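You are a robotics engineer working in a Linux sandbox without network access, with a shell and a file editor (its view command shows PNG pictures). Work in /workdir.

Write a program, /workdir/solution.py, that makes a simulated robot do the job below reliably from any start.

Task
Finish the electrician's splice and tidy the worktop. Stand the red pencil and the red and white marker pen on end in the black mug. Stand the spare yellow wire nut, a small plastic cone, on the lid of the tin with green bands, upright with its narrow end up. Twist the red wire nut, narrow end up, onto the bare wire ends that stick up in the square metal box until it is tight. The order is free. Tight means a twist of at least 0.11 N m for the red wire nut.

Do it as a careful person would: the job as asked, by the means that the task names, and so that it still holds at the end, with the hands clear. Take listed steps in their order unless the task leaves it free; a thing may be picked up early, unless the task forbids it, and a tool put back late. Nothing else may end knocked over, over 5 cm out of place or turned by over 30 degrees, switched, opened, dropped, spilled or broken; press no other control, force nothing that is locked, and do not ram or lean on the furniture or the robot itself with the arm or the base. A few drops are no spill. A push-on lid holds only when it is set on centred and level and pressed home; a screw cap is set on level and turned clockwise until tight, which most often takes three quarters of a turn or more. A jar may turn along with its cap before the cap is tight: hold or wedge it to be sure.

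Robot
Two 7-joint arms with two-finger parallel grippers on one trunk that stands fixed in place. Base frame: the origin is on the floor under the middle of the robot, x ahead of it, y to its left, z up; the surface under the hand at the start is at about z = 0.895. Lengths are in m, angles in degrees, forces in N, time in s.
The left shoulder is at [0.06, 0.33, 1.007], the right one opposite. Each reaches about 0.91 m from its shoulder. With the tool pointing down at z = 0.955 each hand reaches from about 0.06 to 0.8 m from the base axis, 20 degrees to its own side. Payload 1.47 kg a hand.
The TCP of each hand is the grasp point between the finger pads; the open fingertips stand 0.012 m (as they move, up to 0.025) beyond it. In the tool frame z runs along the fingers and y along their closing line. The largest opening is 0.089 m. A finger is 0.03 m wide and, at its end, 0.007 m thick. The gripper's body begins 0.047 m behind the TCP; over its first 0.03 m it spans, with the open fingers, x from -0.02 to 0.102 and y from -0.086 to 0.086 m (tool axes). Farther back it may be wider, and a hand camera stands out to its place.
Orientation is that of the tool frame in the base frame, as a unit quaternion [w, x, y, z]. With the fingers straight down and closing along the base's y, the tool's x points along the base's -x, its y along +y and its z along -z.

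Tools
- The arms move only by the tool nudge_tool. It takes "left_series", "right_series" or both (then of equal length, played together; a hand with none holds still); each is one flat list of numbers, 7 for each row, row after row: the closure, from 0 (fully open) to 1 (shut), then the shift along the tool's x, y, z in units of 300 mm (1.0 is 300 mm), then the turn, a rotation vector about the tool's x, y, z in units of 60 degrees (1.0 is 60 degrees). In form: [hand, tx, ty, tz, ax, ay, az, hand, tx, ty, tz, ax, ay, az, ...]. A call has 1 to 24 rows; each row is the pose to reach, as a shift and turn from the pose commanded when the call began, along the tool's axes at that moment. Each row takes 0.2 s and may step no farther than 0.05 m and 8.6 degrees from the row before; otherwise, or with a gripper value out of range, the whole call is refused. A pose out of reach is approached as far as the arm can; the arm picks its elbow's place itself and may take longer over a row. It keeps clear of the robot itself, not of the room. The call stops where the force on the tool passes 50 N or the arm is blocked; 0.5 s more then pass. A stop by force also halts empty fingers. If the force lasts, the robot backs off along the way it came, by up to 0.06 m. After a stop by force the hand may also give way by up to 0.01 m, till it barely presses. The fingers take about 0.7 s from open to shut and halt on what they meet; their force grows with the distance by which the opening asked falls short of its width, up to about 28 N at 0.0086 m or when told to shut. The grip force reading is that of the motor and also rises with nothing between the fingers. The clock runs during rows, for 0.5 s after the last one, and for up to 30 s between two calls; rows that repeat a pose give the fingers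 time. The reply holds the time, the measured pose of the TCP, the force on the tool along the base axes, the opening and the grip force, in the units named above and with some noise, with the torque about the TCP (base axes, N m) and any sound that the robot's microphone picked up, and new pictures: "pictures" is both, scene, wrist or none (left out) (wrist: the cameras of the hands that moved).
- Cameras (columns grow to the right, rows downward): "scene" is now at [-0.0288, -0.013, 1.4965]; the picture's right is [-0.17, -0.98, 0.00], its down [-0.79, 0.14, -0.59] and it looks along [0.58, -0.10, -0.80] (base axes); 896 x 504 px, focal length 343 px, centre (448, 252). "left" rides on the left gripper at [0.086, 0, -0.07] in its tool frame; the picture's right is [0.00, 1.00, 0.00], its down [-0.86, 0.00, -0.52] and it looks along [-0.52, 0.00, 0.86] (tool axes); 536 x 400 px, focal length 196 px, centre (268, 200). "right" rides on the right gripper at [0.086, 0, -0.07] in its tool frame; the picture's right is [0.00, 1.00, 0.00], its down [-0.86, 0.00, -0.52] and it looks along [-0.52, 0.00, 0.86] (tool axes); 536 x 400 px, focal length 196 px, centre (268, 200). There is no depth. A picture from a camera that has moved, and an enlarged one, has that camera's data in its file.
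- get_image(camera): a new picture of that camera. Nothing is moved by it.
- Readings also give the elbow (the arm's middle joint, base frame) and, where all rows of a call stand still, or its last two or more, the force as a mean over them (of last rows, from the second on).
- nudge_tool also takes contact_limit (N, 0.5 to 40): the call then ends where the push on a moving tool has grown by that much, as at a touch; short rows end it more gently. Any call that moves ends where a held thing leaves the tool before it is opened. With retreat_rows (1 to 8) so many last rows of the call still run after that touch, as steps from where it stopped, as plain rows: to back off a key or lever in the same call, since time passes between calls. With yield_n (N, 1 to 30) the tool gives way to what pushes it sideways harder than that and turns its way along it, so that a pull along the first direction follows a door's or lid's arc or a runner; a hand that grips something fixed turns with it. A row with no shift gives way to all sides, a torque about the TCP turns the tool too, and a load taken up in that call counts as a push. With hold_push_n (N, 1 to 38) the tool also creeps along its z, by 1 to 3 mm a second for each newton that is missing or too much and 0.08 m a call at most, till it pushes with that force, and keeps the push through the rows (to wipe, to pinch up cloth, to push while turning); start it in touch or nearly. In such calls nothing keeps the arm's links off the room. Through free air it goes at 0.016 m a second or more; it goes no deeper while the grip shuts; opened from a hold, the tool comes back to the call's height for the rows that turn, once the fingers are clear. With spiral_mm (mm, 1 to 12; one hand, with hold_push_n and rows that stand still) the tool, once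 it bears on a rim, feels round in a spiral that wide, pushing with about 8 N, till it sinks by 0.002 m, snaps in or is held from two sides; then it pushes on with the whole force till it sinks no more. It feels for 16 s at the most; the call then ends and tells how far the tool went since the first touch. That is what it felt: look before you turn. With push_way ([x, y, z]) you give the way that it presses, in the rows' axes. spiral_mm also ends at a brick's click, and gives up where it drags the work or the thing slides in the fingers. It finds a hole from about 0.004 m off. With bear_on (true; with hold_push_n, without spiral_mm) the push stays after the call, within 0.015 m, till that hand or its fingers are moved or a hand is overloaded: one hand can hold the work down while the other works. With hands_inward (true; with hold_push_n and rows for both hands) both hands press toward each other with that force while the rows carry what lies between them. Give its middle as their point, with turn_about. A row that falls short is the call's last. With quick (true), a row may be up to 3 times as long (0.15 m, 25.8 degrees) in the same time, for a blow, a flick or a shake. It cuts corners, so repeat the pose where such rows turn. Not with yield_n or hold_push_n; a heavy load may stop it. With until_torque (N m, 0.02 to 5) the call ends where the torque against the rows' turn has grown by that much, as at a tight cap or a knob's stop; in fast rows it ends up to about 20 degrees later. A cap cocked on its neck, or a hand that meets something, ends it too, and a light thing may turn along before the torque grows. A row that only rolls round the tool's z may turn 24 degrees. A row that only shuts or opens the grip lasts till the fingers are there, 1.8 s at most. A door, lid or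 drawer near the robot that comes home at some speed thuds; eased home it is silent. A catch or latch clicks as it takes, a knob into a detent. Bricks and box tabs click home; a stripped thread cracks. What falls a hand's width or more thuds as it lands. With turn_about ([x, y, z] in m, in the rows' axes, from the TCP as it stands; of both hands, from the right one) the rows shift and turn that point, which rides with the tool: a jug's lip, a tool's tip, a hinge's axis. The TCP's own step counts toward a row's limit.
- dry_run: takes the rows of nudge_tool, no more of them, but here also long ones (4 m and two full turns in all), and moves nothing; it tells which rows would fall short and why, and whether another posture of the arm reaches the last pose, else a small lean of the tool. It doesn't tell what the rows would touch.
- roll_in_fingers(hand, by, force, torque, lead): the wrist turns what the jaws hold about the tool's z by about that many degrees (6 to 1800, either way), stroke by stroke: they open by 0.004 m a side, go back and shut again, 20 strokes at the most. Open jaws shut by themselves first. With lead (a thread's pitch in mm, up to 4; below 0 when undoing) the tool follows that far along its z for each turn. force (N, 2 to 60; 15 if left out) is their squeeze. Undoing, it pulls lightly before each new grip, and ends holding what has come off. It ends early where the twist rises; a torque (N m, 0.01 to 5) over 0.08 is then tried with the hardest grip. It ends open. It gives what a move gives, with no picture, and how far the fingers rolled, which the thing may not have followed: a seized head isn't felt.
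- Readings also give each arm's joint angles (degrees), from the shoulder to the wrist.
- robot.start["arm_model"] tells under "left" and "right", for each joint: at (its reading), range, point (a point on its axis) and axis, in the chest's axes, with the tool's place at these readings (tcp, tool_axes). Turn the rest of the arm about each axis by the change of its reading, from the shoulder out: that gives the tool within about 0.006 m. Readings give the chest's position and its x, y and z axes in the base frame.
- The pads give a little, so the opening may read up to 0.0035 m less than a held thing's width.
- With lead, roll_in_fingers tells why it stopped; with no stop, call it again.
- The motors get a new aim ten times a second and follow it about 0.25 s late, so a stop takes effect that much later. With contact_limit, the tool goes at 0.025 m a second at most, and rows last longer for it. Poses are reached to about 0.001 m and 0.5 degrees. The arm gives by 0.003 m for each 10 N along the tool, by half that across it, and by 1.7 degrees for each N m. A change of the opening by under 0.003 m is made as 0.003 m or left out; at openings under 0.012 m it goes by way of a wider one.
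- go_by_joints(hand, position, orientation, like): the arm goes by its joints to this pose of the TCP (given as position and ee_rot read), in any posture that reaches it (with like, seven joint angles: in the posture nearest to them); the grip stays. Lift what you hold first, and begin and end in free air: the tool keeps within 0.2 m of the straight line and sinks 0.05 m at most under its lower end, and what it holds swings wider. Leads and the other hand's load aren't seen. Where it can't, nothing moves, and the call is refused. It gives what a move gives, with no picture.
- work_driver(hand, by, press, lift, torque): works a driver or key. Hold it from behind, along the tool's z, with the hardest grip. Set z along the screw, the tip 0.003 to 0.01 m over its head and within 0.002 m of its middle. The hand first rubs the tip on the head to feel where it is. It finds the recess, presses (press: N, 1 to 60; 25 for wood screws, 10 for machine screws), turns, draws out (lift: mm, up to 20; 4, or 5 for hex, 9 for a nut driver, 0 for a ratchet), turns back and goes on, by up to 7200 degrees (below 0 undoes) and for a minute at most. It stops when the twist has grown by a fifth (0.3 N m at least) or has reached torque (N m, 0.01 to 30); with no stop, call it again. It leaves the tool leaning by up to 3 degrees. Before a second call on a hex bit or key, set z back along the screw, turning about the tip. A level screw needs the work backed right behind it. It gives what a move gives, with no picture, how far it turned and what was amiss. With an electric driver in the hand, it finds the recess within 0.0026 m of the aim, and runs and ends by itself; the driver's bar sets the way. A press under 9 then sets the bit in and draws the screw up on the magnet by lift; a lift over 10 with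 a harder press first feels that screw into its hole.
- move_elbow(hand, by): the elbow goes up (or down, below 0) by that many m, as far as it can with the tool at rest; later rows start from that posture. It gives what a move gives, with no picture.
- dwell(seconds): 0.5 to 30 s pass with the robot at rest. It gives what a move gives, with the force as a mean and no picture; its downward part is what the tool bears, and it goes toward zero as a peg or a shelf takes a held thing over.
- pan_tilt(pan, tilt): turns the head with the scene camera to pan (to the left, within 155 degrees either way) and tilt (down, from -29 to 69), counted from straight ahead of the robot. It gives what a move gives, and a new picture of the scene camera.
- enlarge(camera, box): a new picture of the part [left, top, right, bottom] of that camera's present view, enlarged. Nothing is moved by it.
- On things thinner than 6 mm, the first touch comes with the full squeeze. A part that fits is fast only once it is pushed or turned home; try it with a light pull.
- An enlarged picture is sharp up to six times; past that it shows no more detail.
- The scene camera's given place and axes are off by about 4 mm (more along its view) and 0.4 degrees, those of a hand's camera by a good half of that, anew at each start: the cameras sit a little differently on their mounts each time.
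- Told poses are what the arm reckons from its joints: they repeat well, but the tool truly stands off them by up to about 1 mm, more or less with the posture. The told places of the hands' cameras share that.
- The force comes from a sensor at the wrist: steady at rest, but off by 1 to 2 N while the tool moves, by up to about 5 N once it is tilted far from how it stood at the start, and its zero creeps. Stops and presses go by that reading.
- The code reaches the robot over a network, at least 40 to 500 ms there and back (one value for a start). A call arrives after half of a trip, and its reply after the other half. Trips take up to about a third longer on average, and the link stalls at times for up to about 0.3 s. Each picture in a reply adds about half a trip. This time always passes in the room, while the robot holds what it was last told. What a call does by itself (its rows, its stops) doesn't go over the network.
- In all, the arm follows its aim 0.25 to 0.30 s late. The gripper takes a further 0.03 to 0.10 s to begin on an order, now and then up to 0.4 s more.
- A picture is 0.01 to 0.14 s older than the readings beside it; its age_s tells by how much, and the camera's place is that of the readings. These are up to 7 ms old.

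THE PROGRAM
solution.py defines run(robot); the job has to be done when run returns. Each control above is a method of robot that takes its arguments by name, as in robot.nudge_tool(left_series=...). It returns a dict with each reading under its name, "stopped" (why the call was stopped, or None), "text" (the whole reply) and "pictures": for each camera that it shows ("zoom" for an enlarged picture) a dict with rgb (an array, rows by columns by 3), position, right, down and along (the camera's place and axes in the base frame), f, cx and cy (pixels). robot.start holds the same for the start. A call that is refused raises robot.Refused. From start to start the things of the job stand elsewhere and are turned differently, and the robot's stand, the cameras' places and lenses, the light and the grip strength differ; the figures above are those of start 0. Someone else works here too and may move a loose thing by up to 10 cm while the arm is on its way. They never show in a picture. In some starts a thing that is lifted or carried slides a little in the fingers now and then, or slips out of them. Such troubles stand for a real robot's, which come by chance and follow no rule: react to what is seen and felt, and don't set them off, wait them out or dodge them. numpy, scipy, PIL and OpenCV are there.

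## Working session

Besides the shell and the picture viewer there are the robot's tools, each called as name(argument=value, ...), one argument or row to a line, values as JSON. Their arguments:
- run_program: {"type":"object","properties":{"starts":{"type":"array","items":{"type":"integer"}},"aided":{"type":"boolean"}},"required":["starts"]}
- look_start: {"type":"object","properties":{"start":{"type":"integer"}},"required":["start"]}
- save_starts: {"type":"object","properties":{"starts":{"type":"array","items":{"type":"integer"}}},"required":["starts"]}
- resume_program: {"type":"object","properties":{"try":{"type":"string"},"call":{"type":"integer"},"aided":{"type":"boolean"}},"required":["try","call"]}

Start 0 reads:
t: 0.0
left_position: [0.3097, 0.0829, 1.2482]
left_ee_rot: [0.0, 0.0, 1.0, 0.0]
left_contact_force: [0.0, 0.0, 0.0]
left_torque: [0.0, 0.0, 0.0]
left_width: 0.0889
left_finger_force: 0.0
left_joint angles: [39.3, -13.9, 4.1, 83.7, 1.1, 110.2, -136.4]
left_elbow: [0.0421, 0.3398, 1.304]
right_position: [0.3311, -0.2093, 1.2346]
right_ee_rot: [0.0, 0.0, 1.0, 0.0]
right_contact_force: [0.0, 0.0, 0.0]
right_torque: [0.0, 0.0, 0.0]
right_width: 0.0889
right_finger_force: 0.0
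right_joint angles: [75.2, -31.5, -28.6, 94.9, -15.7, 112.6, -136.0]
right_elbow: [0.0549, -0.447, 1.2809]
chest position: [0.0, 0.0001, 1.007]
chest axes: [[1.0, -0.0004, 0.0], [0.0004, 1.0, 0.0], [0.0, 0.0, 1.0]]
head pan, tilt: [-10.0, 53.6]
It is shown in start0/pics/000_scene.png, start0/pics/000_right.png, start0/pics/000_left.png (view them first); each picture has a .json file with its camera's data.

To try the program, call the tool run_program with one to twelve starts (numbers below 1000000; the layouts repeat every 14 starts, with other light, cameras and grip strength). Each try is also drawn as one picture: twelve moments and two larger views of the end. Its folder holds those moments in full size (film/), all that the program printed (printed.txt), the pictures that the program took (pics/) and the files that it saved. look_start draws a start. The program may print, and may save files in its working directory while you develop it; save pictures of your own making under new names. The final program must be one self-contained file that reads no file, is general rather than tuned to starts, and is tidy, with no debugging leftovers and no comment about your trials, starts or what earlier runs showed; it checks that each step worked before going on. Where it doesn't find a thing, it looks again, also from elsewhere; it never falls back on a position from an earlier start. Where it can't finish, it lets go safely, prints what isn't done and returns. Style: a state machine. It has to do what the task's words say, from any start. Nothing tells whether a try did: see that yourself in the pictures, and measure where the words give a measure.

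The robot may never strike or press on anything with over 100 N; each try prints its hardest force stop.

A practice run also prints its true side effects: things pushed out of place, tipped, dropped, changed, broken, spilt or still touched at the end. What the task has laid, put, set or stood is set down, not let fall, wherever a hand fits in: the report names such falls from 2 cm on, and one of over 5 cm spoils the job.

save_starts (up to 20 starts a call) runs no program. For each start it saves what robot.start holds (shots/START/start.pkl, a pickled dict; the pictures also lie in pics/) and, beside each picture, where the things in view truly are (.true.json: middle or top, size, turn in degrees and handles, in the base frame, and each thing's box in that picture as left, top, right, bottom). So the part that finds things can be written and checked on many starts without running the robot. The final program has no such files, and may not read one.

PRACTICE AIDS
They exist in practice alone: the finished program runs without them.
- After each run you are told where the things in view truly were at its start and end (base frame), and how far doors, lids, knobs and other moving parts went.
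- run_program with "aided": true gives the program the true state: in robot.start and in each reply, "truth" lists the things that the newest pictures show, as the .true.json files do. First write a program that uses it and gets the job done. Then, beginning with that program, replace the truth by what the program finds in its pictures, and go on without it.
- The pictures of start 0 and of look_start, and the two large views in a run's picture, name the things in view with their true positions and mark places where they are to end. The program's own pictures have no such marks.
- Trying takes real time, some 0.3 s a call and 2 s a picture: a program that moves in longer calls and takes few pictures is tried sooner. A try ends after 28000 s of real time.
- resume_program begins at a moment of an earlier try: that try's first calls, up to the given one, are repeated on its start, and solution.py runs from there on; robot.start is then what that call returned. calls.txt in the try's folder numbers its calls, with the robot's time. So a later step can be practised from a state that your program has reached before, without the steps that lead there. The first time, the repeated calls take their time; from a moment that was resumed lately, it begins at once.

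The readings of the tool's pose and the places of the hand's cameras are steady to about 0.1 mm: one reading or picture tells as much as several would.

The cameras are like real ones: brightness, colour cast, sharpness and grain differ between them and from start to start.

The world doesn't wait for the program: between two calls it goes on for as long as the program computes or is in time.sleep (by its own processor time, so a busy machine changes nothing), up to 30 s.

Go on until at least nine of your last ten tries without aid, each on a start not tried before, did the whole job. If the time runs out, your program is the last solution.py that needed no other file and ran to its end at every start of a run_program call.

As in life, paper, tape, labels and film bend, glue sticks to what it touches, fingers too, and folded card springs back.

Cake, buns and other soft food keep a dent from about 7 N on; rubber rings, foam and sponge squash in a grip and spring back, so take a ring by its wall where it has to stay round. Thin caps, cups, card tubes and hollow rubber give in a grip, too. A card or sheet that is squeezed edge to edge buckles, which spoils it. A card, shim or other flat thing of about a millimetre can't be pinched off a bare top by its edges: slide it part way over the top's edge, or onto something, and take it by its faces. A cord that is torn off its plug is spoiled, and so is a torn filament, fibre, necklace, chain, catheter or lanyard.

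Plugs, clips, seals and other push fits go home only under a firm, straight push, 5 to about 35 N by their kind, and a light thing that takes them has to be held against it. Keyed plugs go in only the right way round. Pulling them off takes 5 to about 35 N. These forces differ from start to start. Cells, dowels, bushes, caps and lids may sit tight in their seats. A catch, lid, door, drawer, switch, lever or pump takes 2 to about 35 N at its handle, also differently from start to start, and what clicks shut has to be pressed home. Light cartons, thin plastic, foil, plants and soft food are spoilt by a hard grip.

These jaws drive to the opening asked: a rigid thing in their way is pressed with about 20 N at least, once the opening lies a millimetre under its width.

```bash
cd /workdir; ls -laR . | head -50; cat start0/pics/*.json; nproc; free -g; python3 -c "import cv2, scipy, numpy; print(cv2.__version__, scipy.__version__, numpy.__version__)"; python3 --version; pip list 2>/dev/null
```

```text
.:
total 16
drwxr-xr-x  4 agent agent 4096 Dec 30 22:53 .
drwxr-xr-x 22 root  root  4096 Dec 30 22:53 ..
drwxr-xr-x  2 agent agent 4096 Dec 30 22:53 pics
drwxr-xr-x  3 agent agent 4096 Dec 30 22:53 start0

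./pics:
total 8
drwxr-xr-x 2 agent agent 4096 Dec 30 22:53 .
drwxr-xr-x 4 agent agent 4096 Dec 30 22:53 ..

./start0:
total 12
drwxr-xr-x 3 agent agent 4096 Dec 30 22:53 .
drwxr-xr-x 4 agent agent 4096 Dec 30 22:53 ..
drwxr-xr-x 2 agent agent 4096 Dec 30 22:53 pics

./start0/pics:
total 1360
drwxr-xr-x 2 agent agent   4096 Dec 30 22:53 .
drwxr-xr-x 3 agent agent   4096 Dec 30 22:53 ..
-rw-r--r-- 1 agent agent    195 Jan  1  1970 000_left.json
-rw-r--r-- 1 agent agent 297623 Jan  1  1970 000_left.png
-rw-r--r-- 1 agent agent    197 Jan  1  1970 000_right.json
-rw-r--r-- 1 agent agent 321910 Jan  1  1970 000_right.png
-rw-r--r-- 1 agent agent    199 Jan  1  1970 000_scene.json
-rw-r--r-- 1 agent agent 748865 Jan  1  1970 000_scene.png
{"position": [0.2232, 0.0822, 1.3193], "right": [0.0003, 1.0, 0.0002], "down": [0.8552, -0.0003, 0.5182], "along": [0.5182, 0.0001, -0.8552], "f": 196.1, "cx": 268.0, "cy": 200.0, "age_s": 0.101}{"position": [0.2444, -0.2091, 1.3057], "right": [-0.0003, 1.0, 0.0008], "down": [0.8551, -0.0002, 0.5185], "along": [0.5185, 0.0009, -0.8551], "f": 196.1, "cx": 268.0, "cy": 200.0, "age_s": 0.081}{"position": [-0.0288, -0.013, 1.4965], "right": [-0.1747, -0.9846, 0.0], "down": [-0.7921, 0.1405, -0.594], "along": [0.5849, -0.1038, -0.8044], "f": 342.7, "cx": 448.0, "cy": 252.0, "age_s": 0.091}2
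               total        used        free      shared  buff/cache   available
Mem:               3           0           3           0           0           3
Swap:              0           0           0
4.12.0 1.16.1 2.3.5
Python 3.13.15
```

View /workdir/start0/pics/000_scene.png

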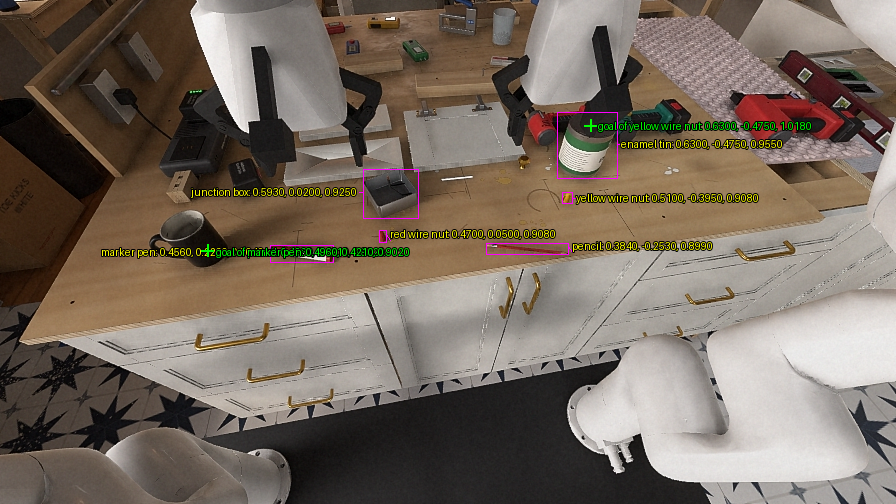

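View /workdir/start0/pics/000_right.png

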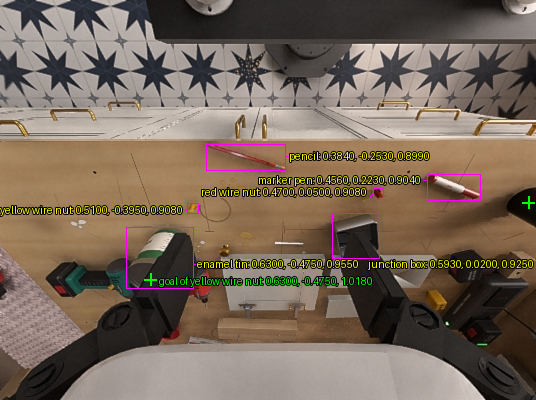

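View /workdir/start0/pics/000_left.png

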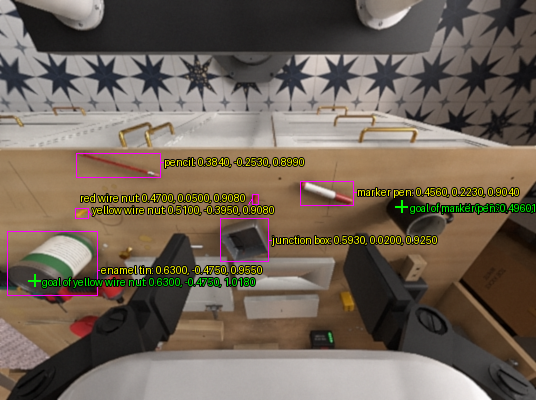

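save_starts(
  starts=[0,1,2,3,4,5,6,7,8,9,10,11,12,13,14,15,16,17,18,19],
)

```text
shots/0: start.pkl, pics/000_scene.true.json, pics/000_right.true.json, pics/000_left.true.json
shots/1: start.pkl, pics/000_scene.true.json, pics/000_right.true.json, pics/000_left.true.json
shots/2: start.pkl, pics/000_scene.true.json, pics/000_right.true.json, pics/000_left.true.json
shots/3: start.pkl, pics/000_scene.true.json, pics/000_right.true.json, pics/000_left.true.json
shots/4: start.pkl, pics/000_scene.true.json, pics/000_right.true.json, pics/000_left.true.json
shots/5: start.pkl, pics/000_scene.true.json, pics/000_right.true.json, pics/000_left.true.json
shots/6: start.pkl, pics/000_scene.true.json, pics/000_right.true.json, pics/000_left.true.json
shots/7: start.pkl, pics/000_scene.true.json, pics/000_right.true.json, pics/000_left.true.json
shots/8: start.pkl, pics/000_scene.true.json, pics/000_right.true.json, pics/000_left.true.json
shots/9: start.pkl, pics/000_scene.true.json, pics/000_right.true.json, pics/000_left.true.json
shots/10: start.pkl, pics/000_scene.true.json, pics/000_right.true.json, pics/000_left.true.json
shots/11: start.pkl, pics/000_scene.true.json, pics/000_right.true.json, pics/000_left.true.json
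shots/12: start.pkl, pics/000_scene.true.json, pics/000_right.true.json, pics/000_left.true.json
shots/13: start.pkl, pics/000_scene.true.json, pics/000_right.true.json, pics/000_left.true.json
shots/14: start.pkl, pics/000_scene.true.json, pics/000_right.true.json, pics/000_left.true.json
shots/15: start.pkl, pics/000_scene.true.json, pics/000_right.true.json, pics/000_left.true.json
shots/16: start.pkl, pics/000_scene.true.json, pics/000_right.true.json, pics/000_left.true.json
shots/17: start.pkl, pics/000_scene.true.json, pics/000_right.true.json, pics/000_left.true.json
shots/18: start.pkl, pics/000_scene.true.json, pics/000_right.true.json, pics/000_left.true.json
shots/19: start.pkl, pics/000_scene.true.json, pics/000_right.true.json, pics/000_left.true.json
```

```bash
cd /workdir; ls -R shots/0; cat shots/0/pics/000_scene.true.json; echo; python3 -c "
import pickle
s=pickle.load(open('shots/0/start.pkl','rb'))
for k,v in s.items():
    if k=='pictures':
        for c,p in v.items(): print(c,{a:(b.shape if hasattr(b,'shape') and a=='rgb' else b) for a,b in p.items()})
    else: print(k,repr(v))
"
```

```text
shots/0:
pics
start.pkl

shots/0/pics:
000_left.json
000_left.png
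000_left.true.json
000_right.json
000_right.png
000_right.true.json
000_scene.json
000_scene.png
000_scene.true.json
{"time_s": 0.0, "things": [{"name": "pencil", "centre": [0.384, -0.253, 0.899], "size": [0.172, 0.008, 0.008], "yaw": -108.0, "tilt": 0, "foot_top_z": [0.895, 0.903], "box": [486, 243, 568, 254]}, {"name": "mug2", "top": [0.496, 0.421, 0.902], "size": [0.051, 0.051], "yaw": 103.0}, {"name": "marker pen", "centre": [0.456, 0.223, 0.904], "size": [0.135, 0.02, 0.018], "yaw": 70.0, "tilt": 0, "foot_top_z": [0.895, 0.913], "box": [270, 245, 333, 262]}, {"name": "yellow wire nut", "centre": [0.51, -0.395, 0.908], "size": [0.016, 0.015, 0.026], "yaw": -92.0, "tilt": 0, "foot_top_z": [0.895, 0.921], "box": [562, 192, 572, 203]}, {"name": "enamel tin", "centre": [0.63, -0.475, 0.955], "size": [0.108, 0.108, 0.12], "yaw": -28.0, "tilt": 0, "foot_top_z": [0.895, 1.015], "box": [557, 112, 617, 178]}, {"name": "junction box", "centre": [0.593, 0.02, 0.925], "size": [0.1, 0.1, 0.061], "yaw": -161.0, "tilt": 0, "foot_top_z": [0.895, 0.956], "box": [363, 169, 418, 218]}, {"name": "red wire nut", "centre": [0.47, 0.05, 0.908], "size": [0.016, 0.015, 0.026], "yaw": 180.0, "tilt": 0, "foot_top_z": [0.895, 0.921], "box": [379, 230, 386, 242]}]}
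stopped None
text 't: 0.0\nleft_position: [0.3097, 0.0829, 1.2482]\nleft_ee_rot: [0.0, 0.0, 1.0, 0.0]\nleft_contact_force: [0.0, 0.0, 0.0]\nleft_torque: [0.0, 0.0, 0.0]\nleft_width: 0.0889\nleft_finger_force: 0.0\nleft_joint angles: [39.3, -13.9, 4.1, 83.7, 1.1, 110.2, -136.4]\nleft_elbow: [0.0421, 0.3398, 1.304]\nright_position: [0.3311, -0.2093, 1.2346]\nright_ee_rot: [0.0, 0.0, 1.0, 0.0]\nright_contact_force: [0.0, 0.0, 0.0]\nright_torque: [0.0, 0.0, 0.0]\nright_width: 0.0889\nright_finger_force: 0.0\nright_joint angles: [75.2, -31.5, -28.6, 94.9, -15.7, 112.6, -136.0]\nright_elbow: [0.0549, -0.447, 1.2809]\nchest position: [0.0, 0.0001, 1.007]\nchest axes: [[1.0, -0.0004, 0.0], [0.0004, 1.0, 0.0], [0.0, 0.0, 1.0]]\nhead pan, tilt: [-10.0, 53.6]'
t 0.0
left_position [0.3097, 0.0829, 1.2482]
left_ee_rot [0.0, 0.0, 1.0, 0.0]
left_contact_force [0.0, 0.0, 0.0]
left_torque [0.0, 0.0, 0.0]
left_width 0.0889
left_finger_force 0.0
left_joint angles [39.3, -13.9, 4.1, 83.7, 1.1, 110.2, -136.4]
left_elbow [0.0421, 0.3398, 1.304]
right_position [0.3311, -0.2093, 1.2346]
right_ee_rot [0.0, 0.0, 1.0, 0.0]
right_contact_force [0.0, 0.0, 0.0]
right_torque [0.0, 0.0, 0.0]
right_width 0.0889
right_finger_force 0.0
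right_joint angles [75.2, -31.5, -28.6, 94.9, -15.7, 112.6, -136.0]
right_elbow [0.0549, -0.447, 1.2809]
chest position [0.0, 0.0001, 1.007]
chest axes [[1.0, -0.0004, 0.0], [0.0004, 1.0, 0.0], [0.0, 0.0, 1.0]]
head pan, tilt [-10.0, 53.6]
scene {'position': array([-0.0288, -0.013 ,  1.4965]), 'right': array([-0.1747, -0.9846,  0.    ]), 'down': array([-0.7921,  0.1405, -0.594 ]), 'along': array([ 0.5849, -0.1038, -0.8044]), 'f': 342.7, 'cx': 448.0, 'cy': 252.0, 'age_s': 0.091, 'rgb': (504, 896, 3)}
right {'position': array([ 0.2444, -0.2091,  1.3057]), 'right': array([-3.e-04,  1.e+00,  8.e-04]), 'down': array([ 8.551e-01, -2.000e-04,  5.185e-01]), 'along': array([ 0.5185,  0.0009, -0.8551]), 'f': 196.1, 'cx': 268.0, 'cy': 200.0, 'age_s': 0.081, 'rgb': (400, 536, 3)}
left {'position': array([0.2232, 0.0822, 1.3193]), 'right': array([3.e-04, 1.e+00, 2.e-04]), 'down': array([ 8.552e-01, -3.000e-04,  5.182e-01]), 'along': array([ 5.182e-01,  1.000e-04, -8.552e-01]), 'f': 196.1, 'cx': 268.0, 'cy': 200.0, 'age_s': 0.101, 'rgb': (400, 536, 3)}
arm_model {'left': {'at': [39.27, -13.95, 4.08, 83.68, 1.08, 110.23, -136.39], 'range': [[-175.0, 175.0], [-116.0, 118.0], [-175.0, 175.0], [-3.0, 181.0], [-175.0, 175.0], [-95.0, 178.0], [-175.0, 175.0]], 'point': [[0.06, 0.33, 0.0], [0.06, 0.33, 0.0], [0.0053, 0.3747, 0.2844], [0.0423, 0.3396, 0.297], [0.2547, 0.1355, 0.4881], [0.2547, 0.1355, 0.4881], [0.3097, 0.083, 0.3911]], 'axis': [[0.0, 0.0, -1.0], [0.633, 0.7742, 0.0], [0.1866, -0.1526, -0.9705], [0.6848, 0.7285, 0.0171], [-0.6796, 0.647, -0.3458], [0.6897, 0.7241, -0.0006], [0.0004, 0.0005, 1.0]], 'slides': [False, False, False, False, False, False, False], 'tcp': [0.3096, 0.083, 0.2413], 'tool_axes': [[-1.0, -0.0001, 0.0004], [-0.0001, 1.0, -0.0005], [-0.0004, -0.0005, -1.0]]},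 'right': {'at': [75.16, -31.55, -28.61, 94.89, -15.74, 112.61, -135.98], 'range': [[-175.0, 175.0], [-116.0, 118.0], [-175.0, 175.0], [-3.0, 181.0], [-175.0, 175.0], [-95.0, 178.0], [-175.0, 175.0]], 'point': [[0.06, -0.33, 0.0], [0.06, -0.33, 0.0], [0.0207, -0.4782, 0.2497], [0.0551, -0.4466, 0.2738], [0.2763, -0.262, 0.4745], [0.2763, -0.262, 0.4745], [0.331, -0.2091, 0.3776]], 'axis': [[0.0, 0.0, 1.0], [-0.9666, 0.2562, 0.0], [-0.134, -0.5057, 0.8522], [-0.7441, 0.6193, 0.2505], [0.6635, 0.6415, 0.385], [-0.6951, 0.7189, 0.0001], [0.0003, 0.0004, -1.0]], 'slides': [False, False, False, False, False, False, False], 'tcp': [0.331, -0.2091, 0.2278], 'tool_axes': [[-1.0, -0.0003, -0.0003], [-0.0003, 1.0, 0.0004], [0.0003, 0.0004, -1.0]]}}
```

```bash
cd /workdir; python3 -c "
import pickle,json
for i in range(20):
    s=pickle.load(open(f'shots/{i}/start.pkl','rb'))
    print('---',i,s['left_position'],s['right_position'],s['chest position'],s['chest axes'][0],s['head pan, tilt'], s['pictures']['scene']['f'], s['pictures']['left']['f'], s['pictures']['right']['f'])
    seen={}
    for c in ['scene','left','right']:
        for t in json.load(open(f'shots/{i}/pics/000_{c}.true.json'))['things']:
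            seen.setdefault(t['name'],t)
    for n in sorted(seen):
        t=seen[n]; print('   ',n,t.get('centre',t.get('top')),t['size'],t['yaw'],t.get('tilt'),t.get('foot_top_z'))
"
```

```text
--- 0 [0.3097, 0.0829, 1.2482] [0.3311, -0.2093, 1.2346] [0.0, 0.0001, 1.007] [1.0, -0.0004, 0.0] [-10.0, 53.6] 342.7 196.1 196.1
    enamel tin [0.63, -0.475, 0.955] [0.108, 0.108, 0.12] -28.0 0 [0.895, 1.015]
    junction box [0.593, 0.02, 0.925] [0.1, 0.1, 0.061] -161.0 0 [0.895, 0.956]
    marker pen [0.456, 0.223, 0.904] [0.135, 0.02, 0.018] 70.0 0 [0.895, 0.913]
    mug2 [0.496, 0.421, 0.902] [0.051, 0.051] 103.0 None None
    pencil [0.384, -0.253, 0.899] [0.172, 0.008, 0.008] -108.0 0 [0.895, 0.903]
    red wire nut [0.47, 0.05, 0.908] [0.016, 0.015, 0.026] 180.0 0 [0.895, 0.921]
    yellow wire nut [0.51, -0.395, 0.908] [0.016, 0.015, 0.026] -92.0 0 [0.895, 0.921]
--- 1 [0.33, 0.2105, 1.2487] [0.3747, -0.1135, 1.1984] [0.0001, -0.0, 1.0069] [1.0, 0.0, 0.0] [9.0, 40.0] 403.9 196.1 196.1
    enamel tin [0.566, -0.014, 0.955] [0.108, 0.108, 0.12] 96.0 0 [0.895, 1.015]
    junction box [0.622, 0.168, 0.925] [0.1, 0.1, 0.061] 178.0 0 [0.895, 0.956]
    long driver bit [0.685, -0.1, 0.898] [0.08, 0.007, 0.007] -92.0 0 [0.895, 0.902]
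    marker pen [0.519, 0.354, 0.904] [0.135, 0.02, 0.018] 79.0 0 [0.895, 0.913]
    mug2 [0.605, 0.328, 0.902] [0.051, 0.051] 8.0 None None
    pencil [0.487, -0.233, 0.899] [0.172, 0.008, 0.008] -147.0 0 [0.895, 0.903]
    red wire nut [0.52, 0.1, 0.908] [0.016, 0.015, 0.026] -180.0 0 [0.895, 0.921]
    spare mug [0.623, 0.331, 0.942] [0.116, 0.078, 0.095] 8.0 0 [0.895, 0.99]
    yellow wire nut [0.603, -0.109, 0.908] [0.016, 0.015, 0.026] -98.0 0 [0.895, 0.921]
--- 2 [0.3463, 0.1833, 1.1725] [0.3612, -0.1515, 1.1782] [0.0001, 0.0, 1.0069] [1.0, -0.0004, 0.0] [-1.2, 50.7] 407.0 196.1 196.1
    brass knob [0.7, -0.28, 0.91] [0.032, 0.031, 0.03] 180.0 0 [0.895, 0.925]
    enamel tin [0.606, -0.327, 0.955] [0.108, 0.108, 0.12] -3.0 0 [0.895, 1.015]
    junction box [0.622, 0.356, 0.925] [0.1, 0.1, 0.061] -88.0 0 [0.895, 0.956]
    long driver bit [0.685, -0.1, 0.898] [0.08, 0.007, 0.007] -92.0 0 [0.895, 0.902]
    marker pen [0.601, 0.141, 0.904] [0.135, 0.02, 0.018] 101.0 0 [0.895, 0.913]
    mug2 [0.468, 0.412, 0.902] [0.051, 0.051] 59.0 None None
    pencil [0.594, -0.062, 0.899] [0.172, 0.008, 0.008] -138.0 0 [0.895, 0.903]
    red wire nut [0.52, 0.1, 0.908] [0.016, 0.015, 0.026] 180.0 0 [0.895, 0.921]
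    spare mug [0.477, 0.427, 0.942] [0.116, 0.078, 0.095] 59.0 0 [0.895, 0.99]
    yellow wire nut [0.498, -0.304, 0.908] [0.016, 0.015, 0.026] 28.0 0 [0.895, 0.921]
--- 3 [0.332, 0.2066, 1.1906] [0.3043, -0.0999, 1.2491] [-0.0003, 0.0002, 1.007] [1.0, -0.0004, 0.0] [7.2, 50.3] 335.6 196.1 196.1
    enamel tin [0.566, -0.298, 0.955] [0.108, 0.108, 0.12] 99.0 0 [0.895, 1.015]
    junction box [0.65, 0.14, 0.925] [0.1, 0.1, 0.061] 180.0 0 [0.895, 0.956]
    marker pen [0.553, 0.413, 0.904] [0.135, 0.02, 0.018] 153.0 0 [0.895, 0.913]
    mug2 [0.589, 0.312, 0.902] [0.051, 0.051] -89.0 None None
    pencil [0.58, 0.026, 0.899] [0.172, 0.008, 0.008] -33.0 0 [0.895, 0.903]
    red wire nut [0.52, 0.1, 0.908] [0.016, 0.015, 0.026] 180.0 0 [0.895, 0.921]
    spare mug [0.589, 0.294, 0.942] [0.116, 0.078, 0.095] -89.0 0 [0.895, 0.99]
    yellow wire nut [0.504, -0.108, 0.908] [0.016, 0.015, 0.026] 58.0 0 [0.895, 0.921]
--- 4 [0.2535, 0.1961, 1.259] [0.3907, -0.0207, 1.1617] [0.0002, 0.0001, 1.0069] [1.0, 0.0, 0.0] [12.5, 39.3] 379.9 196.1 196.1
    enamel tin [0.551, -0.132, 0.955] [0.108, 0.108, 0.12] 113.0 0 [0.895, 1.015]
    junction box [0.517, 0.253, 0.925] [0.1, 0.1, 0.061] 90.0 0 [0.895, 0.956]
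    long driver bit [0.735, -0.1, 0.898] [0.08, 0.007, 0.007] -92.0 0 [0.895, 0.902]
    marker pen [0.662, 0.306, 0.904] [0.135, 0.02, 0.018] -89.0 0 [0.895, 0.913]
    mug2 [0.687, 0.521, 0.902] [0.051, 0.051] -148.0 None None
    pencil [0.664, -0.017, 0.899] [0.172, 0.008, 0.008] 76.0 0 [0.895, 0.903]
    red wire nut [0.57, 0.1, 0.908] [0.016, 0.015, 0.026] -180.0 0 [0.895, 0.921]
    yellow wire nut [0.557, 0.042, 0.908] [0.016, 0.015, 0.026] 16.0 0 [0.895, 0.921]
--- 5 [0.3232, 0.221, 1.2164] [0.3187, -0.0367, 1.139] [0.0001, -0.0001, 1.0071] [1.0, -0.0004, 0.0] [-7.5, 34.3] 306.9 196.1 196.1
    enamel tin [0.619, -0.34, 0.955] [0.108, 0.108, 0.12] 60.0 0 [0.895, 1.015]
    junction box [0.516, 0.253, 0.925] [0.1, 0.1, 0.061] 177.0 0 [0.895, 0.956]
    marker pen [0.61, 0.477, 0.904] [0.135, 0.02, 0.018] 41.0 0 [0.895, 0.913]
    mug2 [0.713, 0.334, 0.902] [0.051, 0.051] -149.0 None None
    pencil [0.459, 0.044, 0.899] [0.172, 0.008, 0.008] -93.0 0 [0.895, 0.903]
    red wire nut [0.57, 0.15, 0.908] [0.016, 0.015, 0.026] 180.0 0 [0.895, 0.921]
    yellow wire nut [0.594, -0.07, 0.908] [0.016, 0.015, 0.026] -179.0 0 [0.895, 0.921]
--- 6 [0.3061, 0.0946, 1.2563] [0.3714, -0.1236, 1.1895] [0.0002, -0.0001, 1.007] [1.0, -0.0004, 0.0] [-6.1, 47.5] 352.4 196.1 196.1
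    brass knob [0.7, -0.23, 0.91] [0.032, 0.031, 0.03] 180.0 0 [0.895, 0.925]
    enamel tin [0.525, -0.305, 0.955] [0.108, 0.108, 0.12] 105.0 0 [0.895, 1.015]
    junction box [0.65, 0.19, 0.925] [0.1, 0.1, 0.061] 180.0 0 [0.895, 0.956]
    long driver bit [0.685, -0.05, 0.898] [0.08, 0.007, 0.007] -92.0 0 [0.895, 0.902]
    marker pen [0.643, 0.073, 0.904] [0.135, 0.02, 0.018] -151.0 0 [0.895, 0.913]
    mug2 [0.459, 0.295, 0.902] [0.051, 0.051] -16.0 None None
    pencil [0.603, -0.181, 0.899] [0.172, 0.008, 0.008] -1.0 0 [0.895, 0.903]
    red wire nut [0.52, 0.15, 0.908] [0.016, 0.015, 0.026] 180.0 0 [0.895, 0.921]
    spare mug [0.476, 0.29, 0.942] [0.116, 0.078, 0.095] -16.0 0 [0.895, 0.99]
    yellow wire nut [0.658, -0.287, 0.908] [0.016, 0.015, 0.026] 122.0 0 [0.895, 0.921]
--- 7 [0.3292, 0.2119, 1.2119] [0.3753, -0.1103, 1.2296] [0.0001, 0.0, 1.0071] [1.0, -0.0004, 0.0] [9.5, 48.1] 378.8 196.1 196.1
    enamel tin [0.624, -0.236, 0.955] [0.108, 0.108, 0.12] 59.0 0 [0.895, 1.015]
    junction box [0.509, 0.195, 0.925] [0.1, 0.1, 0.061] -87.0 0 [0.895, 0.956]
    marker pen [0.545, 0.335, 0.904] [0.135, 0.02, 0.018] -2.0 0 [0.895, 0.913]
    mug2 [0.658, 0.488, 0.902] [0.051, 0.051] -100.0 None None
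    pencil [0.516, -0.097, 0.899] [0.172, 0.008, 0.008] -28.0 0 [0.895, 0.903]
    red wire nut [0.57, 0.05, 0.908] [0.016, 0.015, 0.026] 180.0 0 [0.895, 0.921]
    yellow wire nut [0.466, -0.386, 0.908] [0.016, 0.015, 0.026] -100.0 0 [0.895, 0.921]
--- 8 [0.3438, 0.1881, 1.2577] [0.3736, -0.1179, 1.1862] [-0.0001, -0.0001, 1.0069] [1.0, -0.0004, 0.0] [-5.1, 48.8] 321.8 196.1 196.1
    enamel tin [0.511, -0.265, 0.955] [0.108, 0.108, 0.12] 107.0 0 [0.895, 1.015]
    junction box [0.672, 0.135, 0.925] [0.1, 0.1, 0.061] 91.0 0 [0.895, 0.956]
    marker pen [0.681, 0.431, 0.904] [0.135, 0.02, 0.018] 76.0 0 [0.895, 0.913]
    mug2 [0.541, 0.333, 0.902] [0.051, 0.051] 83.0 None None
    pencil [0.622, -0.062, 0.899] [0.172, 0.008, 0.008] 95.0 0 [0.895, 0.903]
    red wire nut [0.57, 0.1, 0.908] [0.016, 0.015, 0.026] 180.0 0 [0.895, 0.921]
    spare mug [0.543, 0.351, 0.942] [0.116, 0.078, 0.095] 83.0 0 [0.895, 0.99]
    yellow wire nut [0.578, -0.089, 0.908] [0.016, 0.015, 0.026] -166.0 0 [0.895, 0.921]
--- 9 [0.3725, 0.1205, 1.1622] [0.3385, -0.1969, 1.191] [-0.0001, -0.0001, 1.007] [1.0, -0.0004, 0.0] [-8.1, 42.4] 351.1 196.1 196.1
    enamel tin [0.457, -0.365, 0.955] [0.108, 0.108, 0.12] -136.0 0 [0.895, 1.015]
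    junction box [0.627, 0.093, 0.925] [0.1, 0.1, 0.061] -115.0 0 [0.895, 0.956]
    marker pen [0.458, 0.177, 0.904] [0.135, 0.02, 0.018] -5.0 0 [0.895, 0.913]
    mug2 [0.504, 0.34, 0.902] [0.051, 0.051] -14.0 None None
    pencil [0.618, -0.221, 0.899] [0.172, 0.008, 0.008] 71.0 0 [0.895, 0.903]
    red wire nut [0.52, 0.1, 0.908] [0.016, 0.015, 0.026] 180.0 0 [0.895, 0.921]
    spare mug [0.522, 0.335, 0.942] [0.116, 0.078, 0.095] -14.0 0 [0.895, 0.99]
    yellow wire nut [0.555, -0.361, 0.908] [0.016, 0.015, 0.026] 101.0 0 [0.895, 0.921]
--- 10 [0.3649, 0.1422, 1.2151] [0.3621, -0.1491, 1.1821] [-0.0001, 0.0, 1.0072] [1.0, -0.0004, 0.0] [-18.0, 40.7] 302.2 196.1 196.1
    brass knob [0.7, -0.28, 0.91] [0.032, 0.031, 0.03] 180.0 0 [0.895, 0.925]
    enamel tin [0.553, -0.305, 0.955] [0.108, 0.108, 0.12] -93.0 0 [0.895, 1.015]
    junction box [0.653, 0.098, 0.925] [0.1, 0.1, 0.061] -112.0 0 [0.895, 0.956]
    long driver bit [0.685, -0.1, 0.898] [0.08, 0.007, 0.007] -92.0 0 [0.895, 0.902]
    marker pen [0.52, 0.25, 0.904] [0.135, 0.02, 0.018] 72.0 0 [0.895, 0.913]
    mug2 [0.639, 0.269, 0.902] [0.051, 0.051] 87.0 None None
    pencil [0.564, -0.107, 0.899] [0.172, 0.008, 0.008] 91.0 0 [0.895, 0.903]
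    red wire nut [0.52, 0.1, 0.908] [0.016, 0.015, 0.026] 180.0 0 [0.895, 0.921]
    spare mug [0.64, 0.287, 0.942] [0.116, 0.078, 0.095] 87.0 0 [0.895, 0.99]
    yellow wire nut [0.45, -0.338, 0.908] [0.016, 0.015, 0.026] -170.0 0 [0.895, 0.921]
--- 11 [0.3264, 0.2158, 1.1624] [0.3177, -0.0432, 1.139] [0.0, -0.0001, 1.007] [1.0, -0.0004, 0.0] [0.4, 55.0] 386.6 196.1 196.1
    brass knob [0.65, -0.23, 0.91] [0.032, 0.031, 0.03] 180.0 0 [0.895, 0.925]
    enamel tin [0.634, -0.333, 0.955] [0.108, 0.108, 0.12] -15.0 0 [0.895, 1.015]
    junction box [0.55, 0.141, 0.925] [0.1, 0.1, 0.061] -169.0 0 [0.895, 0.956]
    long driver bit [0.635, -0.05, 0.898] [0.08, 0.007, 0.007] -92.0 0 [0.895, 0.902]
    marker pen [0.488, 0.346, 0.904] [0.135, 0.02, 0.018] 134.0 0 [0.895, 0.913]
    mug2 [0.554, 0.521, 0.902] [0.051, 0.051] -150.0 None None
    pencil [0.372, 0.111, 0.899] [0.172, 0.008, 0.008] -72.0 0 [0.895, 0.903]
    red wire nut [0.47, 0.15, 0.908] [0.016, 0.015, 0.026] 180.0 0 [0.895, 0.921]
    spare mug [0.539, 0.512, 0.942] [0.116, 0.078, 0.095] -150.0 0 [0.895, 0.99]
    yellow wire nut [0.632, -0.165, 0.908] [0.016, 0.015, 0.026] 114.0 0 [0.895, 0.921]
--- 12 [0.3167, 0.2306, 1.242] [0.3118, -0.0716, 1.2505] [0.0001, -0.0, 1.007] [1.0, -0.0004, 0.0] [4.0, 37.3] 346.7 196.1 196.1
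    enamel tin [0.559, -0.359, 0.955] [0.108, 0.108, 0.12] -69.0 0 [0.895, 1.015]
    junction box [0.621, 0.151, 0.925] [0.1, 0.1, 0.061] -164.0 0 [0.895, 0.956]
    marker pen [0.554, 0.467, 0.904] [0.135, 0.02, 0.018] -41.0 0 [0.895, 0.913]
    mug2 [0.587, 0.27, 0.902] [0.051, 0.051] 86.0 None None
    pencil [0.476, 0.187, 0.899] [0.172, 0.008, 0.008] 86.0 0 [0.895, 0.903]
    red wire nut [0.52, 0.15, 0.908] [0.016, 0.015, 0.026] 180.0 0 [0.895, 0.921]
    spare mug [0.588, 0.288, 0.942] [0.116, 0.078, 0.095] 86.0 0 [0.895, 0.99]
    yellow wire nut [0.522, -0.215, 0.908] [0.016, 0.015, 0.026] 76.0 0 [0.895, 0.921]
--- 13 [0.3364, 0.2014, 1.2049] [0.385, -0.0745, 1.1754] [-0.0001, 0.0, 1.007] [1.0, -0.0004, 0.0] [1.4, 53.0] 419.0 196.1 196.1
    enamel tin [0.538, -0.241, 0.955] [0.108, 0.108, 0.12] -4.0 0 [0.895, 1.015]
    junction box [0.659, 0.122, 0.925] [0.1, 0.1, 0.061] 179.0 0 [0.895, 0.956]
    long driver bit [0.685, -0.1, 0.898] [0.08, 0.007, 0.007] -92.0 0 [0.895, 0.902]
    marker pen [0.519, 0.43, 0.904] [0.135, 0.02, 0.018] 163.0 0 [0.895, 0.913]
    mug2 [0.566, 0.254, 0.902] [0.051, 0.051] -164.0 None None
    pencil [0.568, -0.082, 0.899] [0.172, 0.008, 0.008] 28.0 0 [0.895, 0.903]
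    red wire nut [0.52, 0.1, 0.908] [0.016, 0.015, 0.026] 180.0 0 [0.895, 0.921]
    spare mug [0.549, 0.249, 0.942] [0.116, 0.078, 0.095] -164.0 0 [0.895, 0.99]
    yellow wire nut [0.425, -0.116, 0.908] [0.016, 0.015, 0.026] 62.0 0 [0.895, 0.921]
--- 14 [0.2998, 0.1134, 1.2673] [0.3522, -0.172, 1.2114] [-0.0002, 0.0001, 1.0069] [1.0, -0.0004, 0.0] [-7.6, 47.2] 395.9 196.1 196.1
    brass knob [0.65, -0.33, 0.91] [0.032, 0.031, 0.03] 180.0 0 [0.895, 0.925]
    enamel tin [0.63, -0.475, 0.955] [0.108, 0.108, 0.12] -28.0 0 [0.895, 1.015]
    junction box [0.593, 0.02, 0.925] [0.1, 0.1, 0.061] -161.0 0 [0.895, 0.956]
    long driver bit [0.635, -0.15, 0.898] [0.08, 0.007, 0.007] -92.0 0 [0.895, 0.902]
    marker pen [0.456, 0.223, 0.904] [0.135, 0.02, 0.018] 70.0 0 [0.895, 0.913]
    mug2 [0.496, 0.421, 0.902] [0.051, 0.051] 103.0 None None
    pencil [0.384, -0.253, 0.899] [0.172, 0.008, 0.008] -108.0 0 [0.895, 0.903]
    red wire nut [0.47, 0.05, 0.908] [0.016, 0.015, 0.026] 180.0 0 [0.895, 0.921]
    yellow wire nut [0.51, -0.395, 0.908] [0.016, 0.015, 0.026] -92.0 0 [0.895, 0.921]
--- 15 [0.2589, 0.1887, 1.2509] [0.3168, -0.0486, 1.2401] [0.0001, 0.0001, 1.007] [1.0, 0.0, 0.0] [-4.0, 43.7] 322.0 196.1 196.1
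    enamel tin [0.566, -0.014, 0.955] [0.108, 0.108, 0.12] 96.0 0 [0.895, 1.015]
    junction box [0.622, 0.168, 0.925] [0.1, 0.1, 0.061] 178.0 0 [0.895, 0.956]
    marker pen [0.519, 0.354, 0.904] [0.135, 0.02, 0.018] 79.0 0 [0.895, 0.913]
    mug2 [0.605, 0.328, 0.902] [0.051, 0.051] 8.0 None None
    pencil [0.487, -0.233, 0.899] [0.172, 0.008, 0.008] -147.0 0 [0.895, 0.903]
    red wire nut [0.52, 0.1, 0.908] [0.016, 0.015, 0.026] -180.0 0 [0.895, 0.921]
    yellow wire nut [0.603, -0.109, 0.908] [0.016, 0.015, 0.026] -98.0 0 [0.895, 0.921]
--- 16 [0.3329, 0.206, 1.2059] [0.3745, -0.1149, 1.1699] [0.0, 0.0001, 1.007] [1.0, -0.0004, 0.0] [1.1, 44.9] 301.1 196.1 196.1
    brass knob [0.7, -0.28, 0.91] [0.032, 0.031, 0.03] 180.0 0 [0.895, 0.925]
    enamel tin [0.606, -0.327, 0.955] [0.108, 0.108, 0.12] -3.0 0 [0.895, 1.015]
    junction box [0.622, 0.356, 0.925] [0.1, 0.1, 0.061] -88.0 0 [0.895, 0.956]
    long driver bit [0.685, -0.1, 0.898] [0.08, 0.007, 0.007] -92.0 0 [0.895, 0.902]
    marker pen [0.601, 0.141, 0.904] [0.135, 0.02, 0.018] 101.0 0 [0.895, 0.913]
    mug2 [0.468, 0.412, 0.902] [0.051, 0.051] 59.0 None None
    pencil [0.594, -0.062, 0.899] [0.172, 0.008, 0.008] -138.0 0 [0.895, 0.903]
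    red wire nut [0.52, 0.1, 0.908] [0.016, 0.015, 0.026] 180.0 0 [0.895, 0.921]
    spare mug [0.477, 0.427, 0.942] [0.116, 0.078, 0.095] 59.0 0 [0.895, 0.99]
    yellow wire nut [0.498, -0.304, 0.908] [0.016, 0.015, 0.026] 28.0 0 [0.895, 0.921]
--- 17 [0.3485, 0.1783, 1.1768] [0.3692, -0.1297, 1.1746] [0.0001, -0.0003, 1.007] [1.0, -0.0004, 0.0] [-2.2, 48.4] 337.3 196.1 196.1
    brass knob [0.7, -0.28, 0.91] [0.032, 0.031, 0.03] 180.0 0 [0.895, 0.925]
    enamel tin [0.566, -0.298, 0.955] [0.108, 0.108, 0.12] 99.0 0 [0.895, 1.015]
    junction box [0.65, 0.14, 0.925] [0.1, 0.1, 0.061] 180.0 0 [0.895, 0.956]
    long driver bit [0.685, -0.1, 0.898] [0.08, 0.007, 0.007] -92.0 0 [0.895, 0.902]
    marker pen [0.553, 0.413, 0.904] [0.135, 0.02, 0.018] 153.0 0 [0.895, 0.913]
    mug2 [0.589, 0.312, 0.902] [0.051, 0.051] -89.0 None None
    pencil [0.58, 0.026, 0.899] [0.172, 0.008, 0.008] -33.0 0 [0.895, 0.903]
    red wire nut [0.52, 0.1, 0.908] [0.016, 0.015, 0.026] 180.0 0 [0.895, 0.921]
    spare mug [0.589, 0.294, 0.942] [0.116, 0.078, 0.095] -89.0 0 [0.895, 0.99]
    yellow wire nut [0.504, -0.108, 0.908] [0.016, 0.015, 0.026] 58.0 0 [0.895, 0.921]
--- 18 [0.2978, 0.2545, 1.2621] [0.3798, -0.0961, 1.1779] [0.0, 0.0001, 1.0068] [1.0, -0.0004, 0.0] [15.8, 36.0] 321.2 196.1 196.1
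    enamel tin [0.551, -0.132, 0.955] [0.108, 0.108, 0.12] 113.0 0 [0.895, 1.015]
    junction box [0.517, 0.253, 0.925] [0.1, 0.1, 0.061] 90.0 0 [0.895, 0.956]
    marker pen [0.662, 0.306, 0.904] [0.135, 0.02, 0.018] -89.0 0 [0.895, 0.913]
    mug2 [0.687, 0.521, 0.902] [0.051, 0.051] -148.0 None None
    pencil [0.664, -0.017, 0.899] [0.172, 0.008, 0.008] 76.0 0 [0.895, 0.903]
    red wire nut [0.57, 0.1, 0.908] [0.016, 0.015, 0.026] 180.0 0 [0.895, 0.921]
    yellow wire nut [0.557, 0.042, 0.908] [0.016, 0.015, 0.026] 16.0 0 [0.895, 0.921]
--- 19 [0.3019, 0.2499, 1.1764] [0.3159, -0.0542, 1.2485] [0.0001, 0.0001, 1.0069] [1.0, -0.0004, 0.0] [6.7, 42.4] 326.9 196.1 196.1
    enamel tin [0.619, -0.34, 0.955] [0.108, 0.108, 0.12] 60.0 0 [0.895, 1.015]
    junction box [0.516, 0.253, 0.925] [0.1, 0.1, 0.061] 177.0 0 [0.895, 0.956]
    marker pen [0.61, 0.477, 0.904] [0.135, 0.02, 0.018] 41.0 0 [0.895, 0.913]
    mug2 [0.713, 0.334, 0.902] [0.051, 0.051] -149.0 None None
    pencil [0.459, 0.044, 0.899] [0.172, 0.008, 0.008] -93.0 0 [0.895, 0.903]
    red wire nut [0.57, 0.15, 0.908] [0.016, 0.015, 0.026] 180.0 0 [0.895, 0.921]
    yellow wire nut [0.594, -0.07, 0.908] [0.016, 0.015, 0.026] -179.0 0 [0.895, 0.921]
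```

```bash
cd /workdir; mkdir -p v; python3 -c "
import pickle,numpy as np
from PIL import Image
for k in range(4):
    ims=[pickle.load(open(f'shots/{i}/start.pkl','rb'))['pictures']['scene']['rgb'] for i in range(4*k,4*k+4)]
    Image.fromarray(np.vstack([np.hstack(ims[:2]),np.hstack(ims[2:])])).save(f'v/m{k}.png')
"
```

```text
(no output)
```

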